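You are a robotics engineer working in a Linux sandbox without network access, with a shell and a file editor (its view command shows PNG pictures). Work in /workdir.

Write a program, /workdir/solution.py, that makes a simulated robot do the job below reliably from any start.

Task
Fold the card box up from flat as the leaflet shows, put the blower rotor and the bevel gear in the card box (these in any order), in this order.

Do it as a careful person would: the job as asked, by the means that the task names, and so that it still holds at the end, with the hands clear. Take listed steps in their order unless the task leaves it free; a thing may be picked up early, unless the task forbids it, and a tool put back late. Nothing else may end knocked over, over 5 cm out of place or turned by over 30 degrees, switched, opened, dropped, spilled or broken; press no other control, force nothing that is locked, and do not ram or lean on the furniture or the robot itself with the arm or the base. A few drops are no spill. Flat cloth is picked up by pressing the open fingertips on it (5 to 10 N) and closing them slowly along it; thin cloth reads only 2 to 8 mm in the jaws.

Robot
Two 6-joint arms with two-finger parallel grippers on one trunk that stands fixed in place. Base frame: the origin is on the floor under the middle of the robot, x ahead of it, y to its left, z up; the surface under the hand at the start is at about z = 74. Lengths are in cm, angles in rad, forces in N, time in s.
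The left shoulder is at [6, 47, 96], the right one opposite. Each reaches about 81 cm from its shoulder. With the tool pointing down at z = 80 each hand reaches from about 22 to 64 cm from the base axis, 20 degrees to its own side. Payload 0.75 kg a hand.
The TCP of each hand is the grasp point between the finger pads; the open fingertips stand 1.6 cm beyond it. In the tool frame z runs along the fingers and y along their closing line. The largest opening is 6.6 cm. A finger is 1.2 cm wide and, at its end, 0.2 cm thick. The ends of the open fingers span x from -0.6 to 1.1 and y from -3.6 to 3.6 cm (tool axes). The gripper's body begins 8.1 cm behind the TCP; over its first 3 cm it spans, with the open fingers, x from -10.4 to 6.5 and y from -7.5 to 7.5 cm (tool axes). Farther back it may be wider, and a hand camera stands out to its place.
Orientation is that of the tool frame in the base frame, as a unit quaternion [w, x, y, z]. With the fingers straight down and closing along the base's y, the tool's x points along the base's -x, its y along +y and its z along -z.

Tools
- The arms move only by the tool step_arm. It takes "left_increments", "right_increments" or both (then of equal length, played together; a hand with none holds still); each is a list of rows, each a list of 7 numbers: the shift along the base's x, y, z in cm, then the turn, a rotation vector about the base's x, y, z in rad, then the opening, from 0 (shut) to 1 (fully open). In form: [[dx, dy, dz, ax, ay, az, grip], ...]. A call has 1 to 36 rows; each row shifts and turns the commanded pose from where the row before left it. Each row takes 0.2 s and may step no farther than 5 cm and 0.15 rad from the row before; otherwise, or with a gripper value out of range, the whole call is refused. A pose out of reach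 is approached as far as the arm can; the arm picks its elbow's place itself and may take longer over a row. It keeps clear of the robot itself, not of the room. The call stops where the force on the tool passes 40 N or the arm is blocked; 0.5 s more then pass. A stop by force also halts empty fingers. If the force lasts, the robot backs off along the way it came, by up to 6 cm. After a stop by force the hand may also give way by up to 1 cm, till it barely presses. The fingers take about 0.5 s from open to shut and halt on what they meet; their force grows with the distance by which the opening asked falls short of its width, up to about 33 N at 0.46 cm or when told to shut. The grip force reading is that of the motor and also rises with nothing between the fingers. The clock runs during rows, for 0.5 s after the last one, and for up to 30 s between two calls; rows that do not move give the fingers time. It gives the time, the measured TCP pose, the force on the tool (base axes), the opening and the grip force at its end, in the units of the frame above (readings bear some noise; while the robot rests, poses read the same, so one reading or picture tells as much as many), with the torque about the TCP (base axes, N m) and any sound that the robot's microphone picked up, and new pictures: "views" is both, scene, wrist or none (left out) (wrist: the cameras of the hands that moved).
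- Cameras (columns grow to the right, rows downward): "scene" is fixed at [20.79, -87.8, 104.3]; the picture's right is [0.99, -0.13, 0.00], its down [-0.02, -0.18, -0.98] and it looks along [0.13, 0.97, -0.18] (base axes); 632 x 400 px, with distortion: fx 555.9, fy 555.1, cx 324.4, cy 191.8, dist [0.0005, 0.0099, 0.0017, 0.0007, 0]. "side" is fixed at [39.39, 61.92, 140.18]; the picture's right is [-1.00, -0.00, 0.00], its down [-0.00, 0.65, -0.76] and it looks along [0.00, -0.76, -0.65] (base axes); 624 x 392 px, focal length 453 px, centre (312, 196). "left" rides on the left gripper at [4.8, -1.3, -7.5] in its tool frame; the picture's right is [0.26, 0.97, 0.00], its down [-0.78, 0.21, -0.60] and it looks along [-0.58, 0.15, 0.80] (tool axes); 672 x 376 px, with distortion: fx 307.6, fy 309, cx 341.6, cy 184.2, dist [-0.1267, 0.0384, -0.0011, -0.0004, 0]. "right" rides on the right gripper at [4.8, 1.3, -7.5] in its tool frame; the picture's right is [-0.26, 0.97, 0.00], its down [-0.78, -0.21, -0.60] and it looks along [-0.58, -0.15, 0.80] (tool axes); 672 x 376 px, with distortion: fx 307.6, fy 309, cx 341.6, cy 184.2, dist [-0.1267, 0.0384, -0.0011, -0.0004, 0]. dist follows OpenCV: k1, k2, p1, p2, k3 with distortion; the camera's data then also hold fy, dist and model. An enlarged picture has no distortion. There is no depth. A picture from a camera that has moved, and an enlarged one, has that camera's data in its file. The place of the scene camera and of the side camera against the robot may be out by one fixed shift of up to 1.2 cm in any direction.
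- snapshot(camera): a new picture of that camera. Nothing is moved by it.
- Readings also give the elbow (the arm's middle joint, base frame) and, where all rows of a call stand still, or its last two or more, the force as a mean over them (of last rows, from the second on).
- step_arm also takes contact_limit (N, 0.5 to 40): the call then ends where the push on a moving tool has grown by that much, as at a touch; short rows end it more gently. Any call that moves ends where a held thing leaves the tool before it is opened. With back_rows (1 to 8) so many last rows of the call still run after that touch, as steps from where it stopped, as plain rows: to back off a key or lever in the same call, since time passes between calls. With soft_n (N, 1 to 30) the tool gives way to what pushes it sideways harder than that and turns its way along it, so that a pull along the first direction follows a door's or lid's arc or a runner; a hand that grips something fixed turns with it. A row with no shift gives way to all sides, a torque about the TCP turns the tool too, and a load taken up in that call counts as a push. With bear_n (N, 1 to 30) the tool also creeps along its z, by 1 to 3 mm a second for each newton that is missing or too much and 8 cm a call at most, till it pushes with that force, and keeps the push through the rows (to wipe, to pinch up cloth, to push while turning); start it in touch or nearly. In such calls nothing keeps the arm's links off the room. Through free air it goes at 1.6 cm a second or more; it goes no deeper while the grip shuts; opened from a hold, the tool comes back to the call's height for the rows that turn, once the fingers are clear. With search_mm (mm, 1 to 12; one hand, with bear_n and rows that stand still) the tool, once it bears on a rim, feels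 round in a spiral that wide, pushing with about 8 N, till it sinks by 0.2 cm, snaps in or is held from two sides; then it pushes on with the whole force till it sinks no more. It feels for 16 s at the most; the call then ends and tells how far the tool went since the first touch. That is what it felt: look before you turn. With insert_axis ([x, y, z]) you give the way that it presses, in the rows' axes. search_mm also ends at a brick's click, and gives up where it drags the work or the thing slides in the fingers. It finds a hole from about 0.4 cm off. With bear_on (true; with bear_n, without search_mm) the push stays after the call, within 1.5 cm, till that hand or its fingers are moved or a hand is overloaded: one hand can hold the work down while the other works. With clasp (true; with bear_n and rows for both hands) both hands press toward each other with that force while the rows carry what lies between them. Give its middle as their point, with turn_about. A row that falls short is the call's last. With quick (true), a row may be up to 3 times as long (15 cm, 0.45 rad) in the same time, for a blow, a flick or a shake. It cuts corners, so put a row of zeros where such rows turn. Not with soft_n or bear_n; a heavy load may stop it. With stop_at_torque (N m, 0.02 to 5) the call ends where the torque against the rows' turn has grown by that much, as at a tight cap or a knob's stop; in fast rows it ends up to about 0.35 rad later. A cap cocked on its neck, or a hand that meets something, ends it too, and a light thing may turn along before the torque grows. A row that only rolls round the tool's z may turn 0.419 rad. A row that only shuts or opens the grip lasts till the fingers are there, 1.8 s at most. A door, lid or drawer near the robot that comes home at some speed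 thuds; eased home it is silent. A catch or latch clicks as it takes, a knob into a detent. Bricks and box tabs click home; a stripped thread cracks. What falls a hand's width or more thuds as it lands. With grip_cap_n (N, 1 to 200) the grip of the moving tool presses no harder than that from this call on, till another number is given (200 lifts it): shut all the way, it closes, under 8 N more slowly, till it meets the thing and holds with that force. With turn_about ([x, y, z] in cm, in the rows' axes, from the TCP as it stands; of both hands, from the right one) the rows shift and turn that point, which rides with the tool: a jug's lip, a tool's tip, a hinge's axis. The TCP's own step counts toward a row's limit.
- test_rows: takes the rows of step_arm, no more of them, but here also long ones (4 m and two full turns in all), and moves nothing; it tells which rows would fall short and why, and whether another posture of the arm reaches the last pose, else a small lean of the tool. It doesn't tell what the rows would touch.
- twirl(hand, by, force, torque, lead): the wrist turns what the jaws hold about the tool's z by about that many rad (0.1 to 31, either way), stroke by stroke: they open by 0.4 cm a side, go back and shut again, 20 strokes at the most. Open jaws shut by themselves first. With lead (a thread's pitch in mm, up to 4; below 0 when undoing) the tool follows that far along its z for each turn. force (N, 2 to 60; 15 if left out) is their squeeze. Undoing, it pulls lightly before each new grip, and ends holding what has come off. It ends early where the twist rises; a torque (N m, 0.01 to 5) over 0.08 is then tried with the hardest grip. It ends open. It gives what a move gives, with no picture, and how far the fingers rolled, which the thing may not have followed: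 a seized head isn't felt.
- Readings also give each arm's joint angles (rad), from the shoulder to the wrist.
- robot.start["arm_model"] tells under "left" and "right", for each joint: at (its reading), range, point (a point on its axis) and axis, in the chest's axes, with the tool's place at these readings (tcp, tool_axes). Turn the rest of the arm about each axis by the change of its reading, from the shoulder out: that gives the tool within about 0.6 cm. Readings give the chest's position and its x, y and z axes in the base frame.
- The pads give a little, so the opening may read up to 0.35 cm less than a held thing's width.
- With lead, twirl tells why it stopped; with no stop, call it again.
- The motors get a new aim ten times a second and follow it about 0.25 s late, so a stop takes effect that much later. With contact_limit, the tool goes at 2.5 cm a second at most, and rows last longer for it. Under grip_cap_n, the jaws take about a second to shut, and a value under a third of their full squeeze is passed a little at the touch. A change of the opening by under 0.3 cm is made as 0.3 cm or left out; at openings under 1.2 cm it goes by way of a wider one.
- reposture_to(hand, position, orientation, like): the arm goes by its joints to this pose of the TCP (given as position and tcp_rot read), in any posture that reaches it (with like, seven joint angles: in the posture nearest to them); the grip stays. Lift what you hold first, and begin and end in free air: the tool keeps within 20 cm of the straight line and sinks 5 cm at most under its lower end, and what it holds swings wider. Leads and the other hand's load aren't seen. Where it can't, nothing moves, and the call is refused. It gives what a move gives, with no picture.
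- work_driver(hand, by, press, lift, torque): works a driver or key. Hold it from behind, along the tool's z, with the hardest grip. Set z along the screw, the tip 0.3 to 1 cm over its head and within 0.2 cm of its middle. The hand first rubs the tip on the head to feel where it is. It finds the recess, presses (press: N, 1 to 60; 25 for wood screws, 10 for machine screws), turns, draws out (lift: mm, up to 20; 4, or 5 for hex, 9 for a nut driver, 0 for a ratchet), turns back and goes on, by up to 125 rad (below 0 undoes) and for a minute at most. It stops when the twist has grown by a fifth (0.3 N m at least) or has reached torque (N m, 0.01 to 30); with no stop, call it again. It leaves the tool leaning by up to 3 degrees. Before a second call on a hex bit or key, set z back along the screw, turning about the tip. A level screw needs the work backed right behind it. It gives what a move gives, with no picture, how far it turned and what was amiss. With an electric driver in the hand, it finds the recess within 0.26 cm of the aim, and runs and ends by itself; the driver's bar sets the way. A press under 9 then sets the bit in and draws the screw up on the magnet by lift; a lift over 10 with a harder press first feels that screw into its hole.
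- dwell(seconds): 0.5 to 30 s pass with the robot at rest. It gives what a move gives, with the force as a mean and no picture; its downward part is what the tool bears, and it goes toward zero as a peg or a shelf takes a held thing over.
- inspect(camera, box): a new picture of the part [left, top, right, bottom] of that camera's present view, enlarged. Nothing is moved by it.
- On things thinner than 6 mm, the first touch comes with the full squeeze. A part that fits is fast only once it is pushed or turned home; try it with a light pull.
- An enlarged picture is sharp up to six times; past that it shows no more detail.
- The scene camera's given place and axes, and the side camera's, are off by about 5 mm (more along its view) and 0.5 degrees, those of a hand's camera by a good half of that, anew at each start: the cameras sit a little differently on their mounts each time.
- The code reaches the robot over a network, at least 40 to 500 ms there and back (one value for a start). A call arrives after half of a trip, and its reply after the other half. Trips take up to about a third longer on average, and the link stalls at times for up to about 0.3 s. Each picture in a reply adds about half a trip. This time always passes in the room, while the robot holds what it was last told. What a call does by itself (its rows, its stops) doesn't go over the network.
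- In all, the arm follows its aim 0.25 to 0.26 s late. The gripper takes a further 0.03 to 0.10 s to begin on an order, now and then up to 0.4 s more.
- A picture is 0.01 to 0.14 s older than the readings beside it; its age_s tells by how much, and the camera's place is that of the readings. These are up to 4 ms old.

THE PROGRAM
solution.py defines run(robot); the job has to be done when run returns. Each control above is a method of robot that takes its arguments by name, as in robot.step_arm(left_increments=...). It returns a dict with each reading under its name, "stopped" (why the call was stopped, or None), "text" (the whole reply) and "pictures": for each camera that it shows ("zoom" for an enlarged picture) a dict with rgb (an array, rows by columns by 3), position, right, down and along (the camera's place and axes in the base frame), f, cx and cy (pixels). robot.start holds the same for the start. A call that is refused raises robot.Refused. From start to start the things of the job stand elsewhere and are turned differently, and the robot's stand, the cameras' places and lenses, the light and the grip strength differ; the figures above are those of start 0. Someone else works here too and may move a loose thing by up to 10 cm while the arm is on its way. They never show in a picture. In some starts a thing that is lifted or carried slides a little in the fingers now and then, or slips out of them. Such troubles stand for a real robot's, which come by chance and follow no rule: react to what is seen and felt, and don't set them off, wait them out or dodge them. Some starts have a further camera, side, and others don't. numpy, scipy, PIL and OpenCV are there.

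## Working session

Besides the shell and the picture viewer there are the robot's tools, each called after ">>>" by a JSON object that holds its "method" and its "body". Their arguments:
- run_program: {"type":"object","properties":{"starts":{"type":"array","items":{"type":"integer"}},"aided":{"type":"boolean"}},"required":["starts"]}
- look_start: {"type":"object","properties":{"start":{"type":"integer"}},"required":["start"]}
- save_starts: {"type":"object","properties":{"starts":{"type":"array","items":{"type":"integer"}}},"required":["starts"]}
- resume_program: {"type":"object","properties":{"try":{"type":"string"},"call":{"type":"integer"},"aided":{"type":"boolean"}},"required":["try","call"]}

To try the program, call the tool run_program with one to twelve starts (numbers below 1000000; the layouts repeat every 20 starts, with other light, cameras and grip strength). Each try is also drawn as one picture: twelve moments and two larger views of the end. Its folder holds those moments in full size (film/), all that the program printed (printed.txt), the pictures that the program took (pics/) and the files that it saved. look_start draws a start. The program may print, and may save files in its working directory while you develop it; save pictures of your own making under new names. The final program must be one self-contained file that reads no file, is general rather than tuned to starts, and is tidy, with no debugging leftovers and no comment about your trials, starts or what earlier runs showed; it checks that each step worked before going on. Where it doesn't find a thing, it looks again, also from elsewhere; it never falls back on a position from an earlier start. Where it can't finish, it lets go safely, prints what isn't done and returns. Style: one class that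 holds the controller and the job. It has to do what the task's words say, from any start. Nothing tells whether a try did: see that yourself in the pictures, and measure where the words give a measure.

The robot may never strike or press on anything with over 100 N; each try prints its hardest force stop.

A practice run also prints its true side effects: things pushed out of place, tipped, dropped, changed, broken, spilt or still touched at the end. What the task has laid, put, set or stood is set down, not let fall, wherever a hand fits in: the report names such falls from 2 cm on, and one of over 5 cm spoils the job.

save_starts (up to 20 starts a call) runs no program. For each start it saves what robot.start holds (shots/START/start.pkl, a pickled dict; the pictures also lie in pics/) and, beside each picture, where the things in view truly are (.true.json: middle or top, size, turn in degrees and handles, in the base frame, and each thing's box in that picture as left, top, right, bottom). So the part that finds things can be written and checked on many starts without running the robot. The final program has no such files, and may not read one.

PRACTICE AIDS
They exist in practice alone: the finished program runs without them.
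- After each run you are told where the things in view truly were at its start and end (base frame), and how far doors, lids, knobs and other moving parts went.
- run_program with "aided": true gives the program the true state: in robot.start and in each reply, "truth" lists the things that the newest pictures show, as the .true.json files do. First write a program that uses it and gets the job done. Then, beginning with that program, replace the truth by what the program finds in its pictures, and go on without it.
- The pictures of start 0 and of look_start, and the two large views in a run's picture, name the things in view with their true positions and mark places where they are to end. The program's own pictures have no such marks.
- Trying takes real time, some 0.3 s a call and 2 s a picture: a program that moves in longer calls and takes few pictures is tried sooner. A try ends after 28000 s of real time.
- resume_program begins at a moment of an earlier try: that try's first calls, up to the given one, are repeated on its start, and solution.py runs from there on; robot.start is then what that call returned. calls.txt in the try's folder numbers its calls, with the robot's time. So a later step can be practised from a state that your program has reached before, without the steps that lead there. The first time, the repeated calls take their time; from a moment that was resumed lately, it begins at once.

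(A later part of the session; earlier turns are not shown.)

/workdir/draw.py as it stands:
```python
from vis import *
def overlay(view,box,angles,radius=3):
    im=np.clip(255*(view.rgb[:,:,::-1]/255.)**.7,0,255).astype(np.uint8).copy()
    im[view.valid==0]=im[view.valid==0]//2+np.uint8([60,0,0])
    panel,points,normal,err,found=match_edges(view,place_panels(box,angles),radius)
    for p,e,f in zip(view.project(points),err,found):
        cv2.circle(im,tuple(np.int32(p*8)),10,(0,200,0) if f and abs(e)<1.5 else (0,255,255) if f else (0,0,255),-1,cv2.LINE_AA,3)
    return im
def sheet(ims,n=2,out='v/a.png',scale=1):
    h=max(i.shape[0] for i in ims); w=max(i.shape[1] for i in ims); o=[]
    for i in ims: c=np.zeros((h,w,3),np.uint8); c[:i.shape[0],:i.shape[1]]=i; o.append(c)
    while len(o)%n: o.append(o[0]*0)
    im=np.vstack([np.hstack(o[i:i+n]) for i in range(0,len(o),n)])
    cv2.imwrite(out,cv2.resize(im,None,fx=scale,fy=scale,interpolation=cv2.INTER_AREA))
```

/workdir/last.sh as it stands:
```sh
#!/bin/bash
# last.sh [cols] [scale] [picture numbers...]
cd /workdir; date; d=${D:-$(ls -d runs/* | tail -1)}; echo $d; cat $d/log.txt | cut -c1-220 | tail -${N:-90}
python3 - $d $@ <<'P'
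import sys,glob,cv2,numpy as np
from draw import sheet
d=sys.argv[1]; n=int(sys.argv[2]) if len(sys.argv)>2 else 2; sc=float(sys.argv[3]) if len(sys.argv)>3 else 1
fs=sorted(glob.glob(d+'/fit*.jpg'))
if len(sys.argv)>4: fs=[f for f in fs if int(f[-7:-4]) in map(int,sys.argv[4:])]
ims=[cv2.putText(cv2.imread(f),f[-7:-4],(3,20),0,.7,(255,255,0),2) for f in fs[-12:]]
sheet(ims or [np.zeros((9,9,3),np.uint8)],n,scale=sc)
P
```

```bash
cd /workdir; N=130 ./last.sh 3 0.6 | sed 's/lean/L/; s/ op / /; s/lf7. //; s/lb6. //'
```

```text
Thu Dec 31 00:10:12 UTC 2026
runs/055_start10
clamp [  0.    0.  -21.6] t205 l [-1.4   3.83  0.18] L 2.2 15.2 F [-2.  0. 23.] 6.5/0 | F64 B67 rf74 rb71 box[31.9 16.9  3. ] t0
axes right (0, 0, -9)
 look1 r 19+159/32 box [31.59 17.21  3.32] d [ 0.    0.   -0.02] w [-1.   2.1 -2.1] F64 B67 rf74 rb71 lb69
   miss [ 0.04 -0.6  -0.02] [-2. -8.  9.] [  0.04 -21.11   0.38] F64 B67 rf74 rb71 box[31.9 16.9  3. ] t0
   miss [-0.09 -0.24  0.02] [ -2. -11.   9.] [ -0.09 -20.75   0.42] F64 B67 rf74 rb71 box[31.9 16.9  3. ] t0
   miss [-0.12  0.02 -0.05] [ -9. -24.  15.] [ -0.12 -20.49   0.35] F64 B67 rf74 rb71 box[31.9 16.9  3. ] t0
   miss [-0.1   0.02 -0.06] [ -7. -20.  17.] [ -0.1  -20.49   0.34] F64 B67 rf74 rb71 box[31.9 16.9  3. ] t0
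   miss [-0.07  0.02 -0.04] [ -4. -19.  18.] [ -0.07 -20.49   0.36] F64 B67 rf74 rb71 box[31.9 16.9  3. ] t0
   miss [-0.05  0.02 -0.02] [ -4. -21.  18.] [ -0.05 -20.49   0.39] F64 B67 rf74 rb71 box[31.9 16.9  3. ] t0
   miss [-0.05  0.02 -0.25] [ -5. -19.   6.] [ -0.05 -20.48   0.42] F64 B67 rf74 rb71 box[31.9 16.9  3. ] t0
   miss [ 0.18  0.32 -0.53] [ -3. -17.  -3.] [  0.18 -20.17   0.52] F64 B67 rf74 rb71 Ro0 box[32.1 17.3  3. ] t0
   miss [ 0.17  0.3  -0.8 ] [ -0. -13.  -5.] [  0.17 -20.16   0.77] F64 B67 rf74 rb71 Ro2 box[32.1 17.3  3. ] t0
   miss [ 0.2   0.26 -0.68] [ -2. -15.  -4.] [  0.2  -20.12   1.53] F64 B67 rf74 rb71 Ro4 Rt1 box[32.1 17.3  3. ] t0
   miss [ 0.19  0.39 -0.43] [ -2. -14.  -0.] [  0.19 -19.87   2.54] F64 B67 rf74 rb71 Rt9 Ri10 box[32.1 17.3  3. ] t0
   miss [ 0.18  0.64 -0.09] [ -2. -14.   0.] [  0.18 -19.44   3.64] F64 B67 rf74 rb71 Rt14 Ri15 box[32.1 17.3  3. ] t0
   miss [0.15 1.34 0.57] [-0. -9.  1.] [  0.15 -18.51   5.04] F64 B67 rf74 rb71 Rt14 Ri30 box[32.1 17.3  3. ] t0
   miss [0.04 1.5  0.35] [ 2. -5. -1.] [  0.04 -18.09   5.55] F64 B67 rf74 rb71 Rt14 Ri35 box[32.1 17.3  3. ] t0
   miss [-1.43  2.44  0.27] [ 0.  1. -3.] [ -1.43 -16.84   6.19] F64 B67 rf74 rb71 Rt-2 Ri12 box[32.1 17.2  3. ] t0
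   miss [-1.4   2.29  0.16] [ 0.  0. -3.] [ -1.4  -16.64   6.77] F64 B67 rf74 rb71 Rt-2 Ri12 box[32.1 17.2  3. ] t0
   miss [-1.21  2.15  0.25] [ 1. -1. -3.] [ -1.21 -16.39   7.53] F64 B67 rf74 rb71 Rt-2 Ri12 box[32.1 17.2  3. ] t0
up t231 r [ -1.21 -16.39   7.53] L -0.3 -11.8 F [ 1. -1. -3.] 6.6/0 | F64 B67 rf74 rb71 Rt-2 Ri12 box[32.1 17.2  3. ] t0
 look2 r 20+177/26 20+178/26 box [31.59 17.49  3.91] d [0.   0.   0.03] w [-0.8  2.  -2.1] F64 B67 rf74 rb71 Ro3 Rt4 Ri1
scooped t232 r [ -0.33 -22.24   7.23] L 0.1 -9.2 F [ 4.  5. -3.] 6.6/0 | F64 B67 rf74 rb71 Rt-2 Ri12 box[32.1 17.2  3. ] t0
axes right (0, 0, -14)
 look3 r 19+158/42 box [31.88 17.41  3.61] d [0.   0.   0.05] w [-0.8  2.1 -2. ] F64 B67 rf74 rb71 Ro1 Rt6 Ri3
   miss [ 0.37 -0.59  0.18] [-2. -8. -0.] [  0.37 -20.19   2.14] F64 B67 rf74 rb71 Rt1 Ri16 box[32.1 17.2  3. ] t0
   miss [0.62 0.3  0.83] [ 0. -2. -3.] [  0.62 -17.86   5.51] F64 B67 rf74 rb71 Ro8 Rt11 Ri32 box[32.1 17.2  3. ] t0
   miss [0.51 0.45 1.08] [-4. -9.  1.] [  0.51 -15.07   7.92] F64 B67 rf74 rb71 Ro21 Rt15 Ri40 box[32.1 17.2  3. ] t0
   miss [0.48 0.52 1.13] [-3. -9.  1.] [  0.48 -12.96   8.84] F64 B67 rf74 rb71 Ro29 Rt17 Ri55 box[32.1 17.2  3. ] t0
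   miss [0.49 0.48 1.08] [ -2. -10.   1.] [  0.49 -10.97   9.53] F64 B67 rf74 rb71 Ro44 Rt17 Ri61 box[32.1 17.2  3. ] t0
   miss [0.4  0.5  1.09] [ -4. -10.   2.] [ 0.4  -8.97  9.85] F64 B66 rf74 rb74 Ro59 Rt16 Ri61 box[32.1 17.2  3. ] t0
   miss [0.4  0.5  1.03] [ -4. -11.   2.] [ 0.4  -6.7   9.64] F64 B66 rf81 rb81 Ro72 Rt16 Ri62 box[32.1 17.2  3. ] t0
   miss [0.44 0.51 1.  ] [ -4. -11.   1.] [ 0.44 -5.6   9.31] F64 B66 rf84 rb85 Ro79 Rt16 Ri62 box[32.1 17.2  3. ] t0
eased t250 r [  0.38 -15.18   8.5 ] L 0.1 -14.5 F [ 5.  7. -2.] 6.5/0 | F64 B66 rf74 rb71 Ro36 Rt5 Ri35 box[32.1 17.2  3. ] t0
 look4 r 381+331/31 43+353/27 22+322/58 box [32.12 17.3   3.71] d [0.   0.   0.02] w [-1.5  1.5 -2. ] F64 B67 rf74 rb71 Ro35 Rt25 Ri15
creased t252 r [  0.11 -14.93  13.95] L -0.7 -13.9 F [ 0.  0. -3.] 6.5/0 | F64 B66 rf74 rb71 Ro36 Rt5 Ri35 box[32.1 17.2  3. ] t0
MARK f1 call 165
slid [32.   10.    3.71] t261 l [-1.04  2.84  0.16] L 1.9 15.5 F [-1.  1.  6.] 6.6/0 | F64 B66 rf74 rb71 Ro34 Rt5 Ri35 box[32.4  9.5  3. ] t0
clamp [  0.   0. -21.] t266 l [-0.87  2.73  0.15] L 2.2 15.1 F [-3.  2. 24.] 6.5/0 | F64 B66 rf74 rb71 Ro34 Rt5 Ri35 box[32.4  9.4  3. ] t0
MARK f2 call 171
axes right (0, 0, -5)
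 look5 r 15+252/49 box [32.27  9.36  3.26] d [ 0.    0.   -0.05] w [-2.1  1.3 -2. ] F64 B67 rf74 rb71 Ro35 Rt24 Ri15
roll (60, 70) t276 r [  0.04 -13.27   9.59] L -0.8 -6.5 F [-3. -8.  2.] 5.4/0 | F64 B66 rf75 rb76 Ro63 Rt10 Ri58 box[32.4  9.4  3. ] t0
     miss [0.04 0.67 0.22]
roll (78, 88) t278 r [  0.06 -10.     7.88] L -0.1 -5.3 F [-4. -7.  2.] 5.4/0 | F64 B66 rf83 rb84 Ro77 Rt14 Ri73 box[32.4  9.4  3. ] t0
     miss [0.06 0.33 0.11]
roll (88, 102) t280 r [ 0.08 -8.32  6.85] L -0.3 -5.9 F [-5. -5.  7.] 5.5/0 | F64 B66 rf104 rb97 Ro89 Rt12 Ri77 box[32.4  9.4  3. ] t0
     miss [0.08 0.65 0.86]
roll (88, 124) t282 r [ 0.12 -7.71  6.5 ] L -1.1 -7.6 F [ 2.  8. 16.] 5.1/3 | F65 B67 rf111 rb103 Ro93 Rt8 Ri81 box[32.4  9.4  3. ] t0
     miss [0.12 1.49 2.16]
roll (88, 140) t284 r [ 0.11 -7.59  6.4 ] L -1.4 -8.1 F [ 1. 11. 22.] 4.7/13 | F66 B68 rf113 rb105 Ro95 Rt3 Ri86 box[32.4  9.4  3. ] t0
     miss [0.11 1.95 3.07]
MARK roll-1 call 185
pinch t286 r [ 0.16 -7.63  6.31] L -1.6 -8.2 F [-4. -0. 26.] 3.9/22 | F68 B69 rf120 rb112 Ro98 Rt2 Ri86 box[32.4  9.4  3. ] t0
pinch t287 r [ 0.26 -8.03  6.49] L -1.8 -8.5 F [-1.  3. 19.] 3.0/27 | F68 B69 rf120 rb112 Ro98 Rt2 Ri86 box[32.4  9.4  3. ] t0
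pinch t288 r [ 0.23 -8.15  6.51] L -2.4 -9.4 F [-0.  4. 18.] 2.8/33 | F68 B69 rf120 rb111 Ro98 Ri89 box[32.4  9.4  3. ] t0
shut t290 r [ 0.25 -8.15  6.5 ] L -2.2 -9.4 F [-7. -5. 32.] 2.7/19 | F68 B69 rf120 rb112 Ro98 Rt1 Ri88 box[32.4  9.4  3. ] t0
off t292 r [  0.29 -10.22  10.17] L -0.3 -5.1 F [ 1.  2. -3.] 6.6/0 | F67 B69 rf75 rb74 Ro55 Rt5 Ri50 box[32.4  9.4  3. ] t0
MARK r1 call 192
```

```bash
cd /workdir; ls; wc -l vis.py ctl.py job.py dbg.py; cat mk.sh; cat job.py
```

```text
__pycache__
cal.py
cal2.py
cal3.py
cat.py
ctl.py
ctl_old.py
dbg.py
draw.py
e1.py
e10.py
e11.py
e12.py
e13.py
e14.py
e15.py
e16.py
e17.py
e18.py
e19.py
e2.py
e20.py
e21.py
e22.py
e23.py
e24.py
e25.py
e26.py
e3.py
e4.py
e5.py
e6.py
e7.py
e8.py
e9.py
fing.py
job.py
job_old1.py
job_old2.py
kin.py
last.sh
lay.py
lib.py
mk.sh
mont.py
off.py
pics
rect.py
runs
shots
solution.py
start0
t1.py
t2.py
t3.py
t4.py
t5.py
t6.py
t7.py
t8.py
v
vis.py
  332 vis.py
  214 ctl.py
  349 job.py
   66 dbg.py
  961 total
#!/bin/bash
cd /workdir; cat vis.py ctl.py dbg.py $@ > solution.py
if [ -n "$R" ]; then python3 - >> solution.py <<P
import base64,zlib,glob,sys,pickle
n,name="$R".split(':'); f=glob.glob(f'runs/{int(n):03d}_*/state_{name}.pkl')[0]; b=open(f,'rb').read()
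print("\nSTATE=%r"%base64.b64encode(zlib.compress(b))); print(f.split('/')[1],'call',pickle.loads(b)[1],file=sys.stderr)
P
fi
python3 -m py_compile solution.py; date


NO_PUSH = np.zeros(3)
WALL_LENGTH, WALL_MOMENT = 6.25, 30.0
FLAP_LENGTH, FLAP_MOMENT = 12.97, 18.0


def sin(degrees):
    return math.sin(math.radians(degrees))


def cos(degrees):
    return math.cos(math.radians(degrees))


def rest_after(peak):
    """The angle to which a crease springs back from this fold."""
    return 0.55 * (peak - 10)


def other(hand):
    return HANDS[hand == "left"]


def own_side(hand):
    return 1 if hand == "left" else -1


class Job(Dbg):
    def tool(self, yaw=0.0, lean_x=0.0, lean_y=0.0, swing=0.0):
        """Tool axes: fingers down, turned by yaw, the wrist tipped toward the box's +x and +y."""
        return self.frame() @ turn(EZ, swing) @ turn(EY, lean_x) @ turn(EX, -lean_y) @ turn(EZ, yaw) @ DOWN

    def by_finger(self, point, axes, side, opening=OPEN):
        """Where the hand must be for the lowest corner of its finger on this side to be at a point of the box's frame."""
        across = axes[:, 1] * np.sign(axes[:, 1] @ self.frame() @ side)
        return self.world(point) + 0.5 * abs(axes[2, 0]) * EZ - across * opening / 2

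    def on_panel(self, index, point, changes=None):
        """Where a point of the flat blank is, in the box's frame, with these hinge angles changed."""
        angles = self.angles.copy()
        angles[list(changes or {})] = list((changes or {}).values())
        rotations, shifts = place_panels((0, 0, 0), angles)
        return rotations[index] @ point + shifts[index] - TABLE * EZ

    def first_reachable(self, hand, points, choices):
        """The first of these sets of arguments of tool() with which the hand reaches all these points."""
        for choice in choices:
            if all(self.reaches(hand, self.world(point), self.tool(*choice)) for point in points):
                self.note('axes', hand, choice)
                return choice
        raise Trouble("the card lies out of reach")

    def travel(self, hand, point, axes, grip, height=12):
        """Up, across and down."""
        start, start_axes = self.target(hand)
        high = [np.r_[p[:2], max(p[2], TABLE + height)] for p in (start, point)]
        halfway = [((high[0] + high[1]) / 2, DOWN)] if np.linalg.norm(rotvec(axes @ start_axes.T)) > 2.2 else []
        self.move(**{hand: [(None, None, None, NO_PUSH), (high[0],), *halfway, (high[1], axes, grip), (point,)]})

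    def withdraw(self, hand, distance=22):
        """Lift a hand off the box and take it to its own side."""
        side = own_side(hand)
        self.travel(hand, self.world([0, distance * side, 16]), self.tool(90 * side, 0, 15 * side), 1)

    def bear(self, newtons, *hands):
        """From just over the card, put the fingertips down and keep them pressing."""
        self.move(rebase=False, **{hand: [(self.target(hand)[0] - 0.9 * EZ,), (None, None, None, -newtons * EZ)] for hand in hands})
        for _ in range(3):
            if max([self.anchor(hand, EZ) for hand in hands]) < 0.1:
                break
            self.move(rebase=False, **{hand: [()] for hand in hands})

    def hover(self, hand, spots, least, most=37, grip=0.0):
        """Bring a hand over the first of these spots that it can press on, leaning away from the other hand."""
        s = own_side(hand)
        for spot in spots:
            choices = [(90 * s, 0, lean * s, 1.5 * (lean - least) * s) for lean in range(least, most + 1, 3)]
            try:
                choice = self.first_reachable(hand, [[*spot, -3], [spot[0] + 2, spot[1], -3], [*spot, 9]], choices)
            except Trouble:
                continue
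            self.travel(hand, self.world([*spot, 9]), self.tool(*choice), 1, 9)
            self.look(hand)
            axes = self.tool(*choice)
            self.go(hand, self.by_finger([*spot, 7], axes, EX, 0), axes, grip)
            self.go(hand, self.by_finger([*spot, 1.3], axes, EX, 0), axes, grip)
            return
        raise Trouble("the card lies out of reach")

    def hold(self, hand, spots, least=28, most=37, grip=0.0):
        self.hover(hand, spots, least, most, grip)
        self.clamp(hand)

    def clamp(self, hand):
        """From just over the card, press it down firmly. The reading holds the joints' friction as well."""
        self.bear(17, hand)
        for _ in range(3):
            lack = 25 - self.force(hand)[2]
            if abs(lack) < 2.5:
                break
            self.go(hand, push=self.push[hand] - np.clip(lack, -6, 6) * EZ, rebase=False)
        self.show(hand, 'clamp %s' % self.push[hand])

    def ease(self, *hands, height=1.0):
        self.move(**{hand: [(None, None, None, NO_PUSH), (self.target(hand)[0] + height * EZ,)] for hand in hands})

    def shift(self, hand, goal):
        """Move the card with the hand that holds it down."""
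        self.drag(goal, hand)
        self.ease(hand)
        self.clamp(hand)

    def drag(self, goal, *hands):
        """Drag the card to a new pose under the fingertips that press on it; it takes two hands to turn it."""
        spots = {hand: self.local(self.pose(hand)[0]) for hand in hands}
        start, ways = self.box.copy(), {hand: [] for hand in hands}
        change = (np.array(goal) - start) * [1, 1, len(hands) > 1]
        if np.linalg.norm(change * [1, 1, 0.25]) < 1.3:
            return
        for t in np.linspace(0, 1, 5):
            self.box = start + change * t + np.r_[0.6 * unit(change[:2]), 0] * t
            for hand in hands:
                ways[hand].append(self.world(spots[hand]) * [1, 1, 0] + self.target(hand)[0] * EZ)
        self.move(speed=0.9, rebase=False, **{
            hand: [(None, None, None, -10 * EZ)] + [(b, None, None, 3.3 * unit(b - a) - 10 * EZ) for a, b in zip(way, way[1:])]
            + [(), (None, None, None, -10 * EZ)] for hand, way in ways.items()})
        self.box = start + change
        for hand in hands:
            self.anchor(hand)
            self.show(hand, 'slid %s' % self.box)

    def slide(self, goal):
        for _ in range(3):
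            self.hover("left", [(0, 7)], 13)
            self.hover("right", [(0, -7), (0, -14), (0, -20)], 19, 31)
            self.bear(10, *HANDS)
            self.drag(goal, *HANDS)
            self.move(**{hand: [(None, None, None, NO_PUSH), (self.target(hand)[0] + 9 * EZ,), (None, None, 1)] for hand in HANDS})
            self.look("left", (1.5, 1.5, 4))
            if np.linalg.norm((goal - self.box) * [1, 1, 0.3]) < 2:
                return
        raise Trouble("the card would not slide into place")

    def scoop(self, hand, hinge, out, length, choice, top, newtons, lift):
        """Catch a flat panel's edge with one finger's tip and turn it up, so that it springs back to a gap over the table."""
        def at(radius, height):
            return self.by_finger([*hinge, height] + out * radius, self.tool(*choice), out)

        self.travel(hand, at(length - 1, 8), self.tool(*choice), 1, 9)
        self.look(hand, (1, 1, 3))
        self.go(hand, at(length + 0.45, 3), self.tool(*choice))
        axes, inward, holder = self.tool(*choice), -self.frame() @ out, other(hand)
        down = self.push[holder] * EZ
        self.settle(hand, at(length + 0.45, 0.6), axes)
        self.move(rebase=False, **{hand: [(at(length + 0.45, 0), axes), (None, None, None, -7 * EZ)]})
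        floor = (self.pose(hand)[0] - at(0, 0))[2]
        pushes = [newtons * n * inward - d * EZ for n, d in ((0.5, 9), (1, 9), (1, 7), (1, 5), (1, 3), (1, 1))]
        way = [(at(length, floor), None, None, push) for push in pushes]
        for a in np.array([2, 5, 9, 14, 20, 26, 32, 38, 44, 50, 56]) * top / 56:
            radial, tangent = inward * cos(a) - EZ * sin(a), inward * sin(a) + EZ * cos(a)
            way.append((at(length * cos(a), floor + length * sin(a)), None, None,
                        newtons * min(1, 1.25 - a / 80) * radial + lift * min(a / 10, 1) * tangent))
        back = [(None, None, None, down - 0.6 * step[3] * [1, 1, 0]) for step in way]
        self.fine(hand, way, back)
        self.show(hand, 'up')
        self.move(rebase=False, **{hand: [(at(length + 1, length * sin(top)), None, None, NO_PUSH), (at(length + 1.5, 7),)],
                                   holder: [(None, None, None, down)]})
        self.aim[hand] = self.read(hand)

    def sweep(self, hand, hinge, out, length, moment, choice, start, peak, loose):
        """Put one finger under a panel's raised edge and carry the panel round its crease."""
        holder = other(hand)
        down = self.push[holder] * EZ

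        def at(radius, height):
            return self.by_finger([*hinge, HALF_CARD + height] + out * radius, self.tool(*choice), out)

        def carrying(a, gap=-0.25):
            if a > 75:
                return at((length - 1.35) * cos(a) + 0.15 * sin(a), (length - 1.35) * sin(a) - 0.15 * cos(a))
            below = min(1.35, length * sin(a) - 0.15)
            return at(length * cos(a) - below * 0.25 + gap, length * sin(a) - below)

        def bend(angles, shares):
            pushes = [share * moment / (length - 1.35 * (a > 75)) * (EZ * cos(a) - self.frame() @ out * sin(a))
                      for a, share in zip(angles, shares)]
            self.move(speed=1.2, rebase=False, **{
                hand: [(carrying(a), None, None, push) for a, push in zip(angles, pushes)],
                holder: [(None, None, None, down - 0.8 * push * [1, 1, 0]) for push in pushes]})
            self.show(hand, angles[-1]); log('     miss',self.frame().T@(self.pose(hand)[0]-self.target(hand)[0]),self.frame().T@(self.pose(holder)[0]-self.target(holder)[0]))

        self.travel(hand, carrying(start(), 0.8) + 7 * EZ, self.tool(*choice), 1, 7)
        self.look(hand, loose=loose)
        self.go(hand, carrying(start(), 0.8) + 3 * EZ, self.tool(*choice))
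        self.settle(hand, carrying(start(), 0.8), self.tool(*choice))
        angles = np.linspace(start(), peak, 18)
        for part in np.array_split(angles, 3):
            bend(part, np.minimum((part - angles[0]) / 25, 1))
        rest = rest_after(peak)
        bend(np.linspace(peak, rest + 6, 7), np.linspace(0.8, 0, 7))
        self.move(**{hand: [(carrying(rest - 4, 1), None, None, NO_PUSH), (carrying(rest - 4, 1) + 4 * EZ,)]})

    def wall_tool(self, side, points, lean_x, lean_y):
        return self.first_reachable("left", points, [(yaw, lean_x * side, lean) for lean in (lean_y, lean_y + 10) for yaw in (90, 80, 70, 60)])

    def open_wall(self, side):
        index = wall(side)
        for _ in range(5):
            choice = self.wall_tool(side, [[10.2 * side, -9.3, 1], [6 * side, -9.3, 4], [11 * side, -9.3, 7]], 9, 8)
            self.scoop("left", (6.65 * side, -9.3), side * EX, WALL_LENGTH, choice, 56, 10, 3)
            self.look("left", (0.7, 0.7, 3), {index: 8}, [{index: a} for a in (2, 14, 26)])
            self.show("left", 'scooped')
            if self.angles[index] > 9:
                return
        raise Trouble("a long wall would not come up")

    def raise_wall(self, side):
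        index = wall(side)
        choice = self.wall_tool(side, [[10.5 * side, -2.5, 1], [3 * side, -2.5, 6], [-1.5 * side, -2.5, 2]], 14, 12)
        self.sweep("left", (6.65 * side, -2.5), side * EX, WALL_LENGTH, WALL_MOMENT, choice, lambda: self.angles[index], 145, {index: 3})
        self.look("left", (1, 1, 4), {index: 8}, [{index: a} for a in (self.angles[index], 50, 68)])
        self.show("left", 'swept')

    def view_end(self, end, side, loose, guesses=({},)):
        """Look at one end of the box from above."""
        hand, spot = HANDS[end < 0], [3 * side, 8 * end, 17]
        choice = self.first_reachable(hand, [spot, [0, 6 * end, 17]], [(90 * end, 0, lean * end) for lean in range(12, 40, 4)])
        self.travel(hand, self.world(spot), self.tool(*choice), 1)
        self.look(hand, (1, 1, 3), loose, guesses)

    def fold_ear(self, side, end, peak=135):
        """Push an ear round its crease with the shut fingers, low down and near its tip, so that its wall stays put."""
        hand, index = HANDS[end < 0], ear(side, end)

        def arc(angle):
            reach = np.interp(angle, (0, 70), (5.3, 4.6))
            return self.on_panel(index, [8.5 * side, (10.5 + reach) * end, 0], {index: angle, wall(side): 78})

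        def tool(angle):
            return self.tool(choice[0], side * np.interp(angle, (20, 110), (8, -12)), *choice[2:])

        start = np.array([self.on_panel(index, [11.6 * side, 16 * end, 0], {index: 0})[0] + 1.3 * side, 15.6 * end, 2.3])
        choice = self.first_reachable(hand, [arc(90), arc(peak) + [1, -1.5 * end, 0]],
                                      [((102 - lean) * end, -12 * side, lean * end, (lean - 12) * end) for lean in range(12, 40, 4)])
        self.travel(hand, self.world(start + 7 * EZ), tool(0), 0)
        self.move(speed=2, **{hand: [(self.world(start),)]})
        self.show(hand, 'beside')
        way = [(self.world(arc(a)), tool(a), None, 2 * self.frame() @ unit(arc(a + 1) - arc(a))) for a in np.linspace(0, peak, 12)]
        self.move(rebase=False, **{hand: way})
        self.show(hand, 'ear')
        self.move(**{hand: [(self.world(arc(a)), tool(a), None, NO_PUSH) for a in np.linspace(peak - 15, 50, 5)]})
        self.view_end(end, side, {wall(side): 4, index: 8}, [{index: a} for a in (3, 40, 70)])
        self.show(hand, 'ear')

    def flap_edge(self, end):
        """The free edge of an end flap, in the box's frame."""
        return self.on_panel(outer(end) + 2, [0, 23.77 * end, HALF_CARD])

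    def flap_tool(self, end, points, least):
        return self.first_reachable(HANDS[end < 0], points, [(0, 0, lean * end) for lean in range(least, least + 13, 3)])

    def open_flap(self, end):
        hand, index = HANDS[end < 0], outer(end)
        for _ in range(5):
            choice = self.flap_tool(end, [[0, 20 * end, -1], [0, 19 * end, 7]], 9)
            self.scoop(hand, (0, 10.8 * end), end * EY, FLAP_LENGTH, choice, 32, 9, 1.2)
            self.look(hand, (0.7, 0.7, 3), {index: 5, index + 1: 5, index + 2: 3}, [{index + 1: a} for a in (1, 9)])
            self.show(hand, 'scooped')
            if self.flap_edge(end)[2] > 1.0:
                return
        raise Trouble("an end flap would not come up")

    def on_flap(self, end, rise, roll, distance=22.2):
        """A point on the underside of a flap's last panel, with the flap raised and its top rolled by these angles."""
        index = outer(end)
        return self.on_panel(index + 2, [0, distance * end, 0], {index: rise, index + 1: 0.6 * roll, index + 2: 0.4 * roll})

    def crease_flap(self, end):
        """With one finger under the flap's edge, bend its top over and then bring the whole flap up."""
        hand, index = HANDS[end < 0], outer(end)
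        loose = {index: 5, index + 1: 5, index + 2: 5}
        choice = self.flap_tool(end, [[0, 21 * end, 1], [0, 6 * end, 9]], 14)
        down = self.push[other(hand)] * EZ

        def at(point, opening=OPEN):
            return self.by_finger(point, self.tool(*choice), end * EY, opening), self.tool(*choice), opening / OPEN

        def carrying(rise, roll, share=1.0):
            edge, point = self.on_flap(end, rise, roll, 23.77), self.on_flap(end, rise, roll)
            if rise + roll < 75:
                below = min(1.5, edge[2] - 0.2)
                point = edge - [0, (0.25 * below + 0.25) * end, below]
            way = unit(self.on_flap(end, rise + 1, roll + 1) - self.on_flap(end, rise, roll))
            return *at(point, np.interp(rise + roll, (90, 140), (OPEN, 4))), 3 * share * self.frame() @ way

        self.travel(hand, *at(self.flap_edge(end) + 7 * EZ), 7)
        self.look(hand, loose=loose)
        start = self.flap_edge(end) * [1, 1, 0] + [0, 0.6 * end, 0.25]
        self.go(hand, *at(start + 3 * EZ))
        self.settle(hand, *at(start)[:2])
        states = np.array([(2, 8), (4, 16), (5, 26), (7, 38), (9, 50), (11, 62), (13, 74), (17, 84), (24, 90), (32, 93), (40, 95), (48, 95), (56, 95), (64, 95), (72, 95)])
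        way = [carrying(*state, min(k / 3, 1)) for k, state in enumerate(states)]
        self.fine(hand, way, [(None, None, None, down - 0.8 * step[3] * [1, 1, 0]) for step in way], 2)
        self.move(rebase=False, **{hand: [carrying(rise, roll, 0) for rise, roll in ((60, 80), (48, 65), (36, 52), (28, 42))], other(hand): [(None, None, None, down)]})
        self.show(hand, 'eased')
        self.move(**{hand: [(self.target(hand)[0] + self.frame() @ [0, end, 0], None, 1), (self.world([0, 15 * end, 14]),)]})
        self.look(hand, (1, 1, 3), loose, [{index: a, index + 1: 0.6 * b, index + 2: 0.4 * b} for a, b in ((0, 10), (3, 50), (33, 47))])
        self.show(hand, 'creased')

    def fine(self, hand, way, back, n=1):
        for k in range(0, len(way), n):
            self.move(rebase=False, **{hand: way[k:k+n], other(hand): back[k:k+n]}); d = self.frame().T @ (self.pose(hand)[0] - self.target(hand)[0])
            log('   miss', d, (self.frame().T @ self.force(hand)).round(), self.local(self.pose(hand)[0]), self.ang())

    def roll_flap(self, end):
        """Push the flap over the ears with the inner finger, then pinch the doubled wall till its tabs click."""
        hand, index = HANDS[end < 0], outer(end)
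        choice = self.flap_tool(end, [[0, 7 * end, 7], [0, 7 * end, 2]], 5)
        axes = self.tool(*choice)

        def at(point, opening):
            return self.by_finger(point, axes, -end * EY, opening), axes, opening / OPEN

        def face(rise, roll, reach=22.0):
            return self.on_flap(end, rise, roll, reach)

        def way(states):
            steps = []
            for rise, roll in states:
                opening = min(11.7 - face(max(rise, 88), max(roll, 100))[1] * end, 5.5)
                steps.append((*at(face(rise, roll), opening), 3.5 * self.frame() @ unit(face(rise, roll + 1) - face(rise, roll))))
            return steps

        self.travel(hand, self.world([0, 15 * end, 13]), axes, 1)
        self.look(hand, (1, 1, 3), {index: 4, index + 1: 4, index + 2: 3})
        axes = self.tool(*choice)
        self.go(hand, *at(self.flap_edge(end) + [0, 1.5 * end, 3], 5.5))
        self.go(hand, *at(self.flap_edge(end) + [0, 1.5 * end, -1.6], 5.5))
        for states in (((40, 55), (50, 62), (60, 70)), ((70, 80), (78, 88)), ((84, 96), (88, 102)), ((88, 112), (88, 124)), ((88, 132), (88, 140))):
            self.move(speed=1.0, rebase=False, **{hand: way(states)}); self.show(hand, 'roll %s' % (states[-1],)); log('     miss',self.frame().T@(self.pose(hand)[0]-self.target(hand)[0]))
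            self.zoom('side', self.world([0, 10 * end, 4]), 12)
        self.mark('roll%d' % end)
        for width in (3.2, 2.2, 1.4):
            self.go(hand, self.world([0, (11.1 - width / 2) * end, 2.8]), axes, width / OPEN, NO_PUSH, rebase=False); self.show(hand, 'pinch')
        self.zoom('side', self.world([0, 10 * end, 4]), 12)
        self.go(hand, self.world([0, 10.45 * end, 2]), axes, 0, rebase=False, grip_cap_n=20); self.show(hand, 'shut')
        self.move(**{hand: [(None, None, 0.6), (), (self.world([0, 10.45 * end, 10]),), (None, None, 1)]}); self.show(hand, 'off')
        self.zoom('side', self.world([0, 10 * end, 4]), 12)
```

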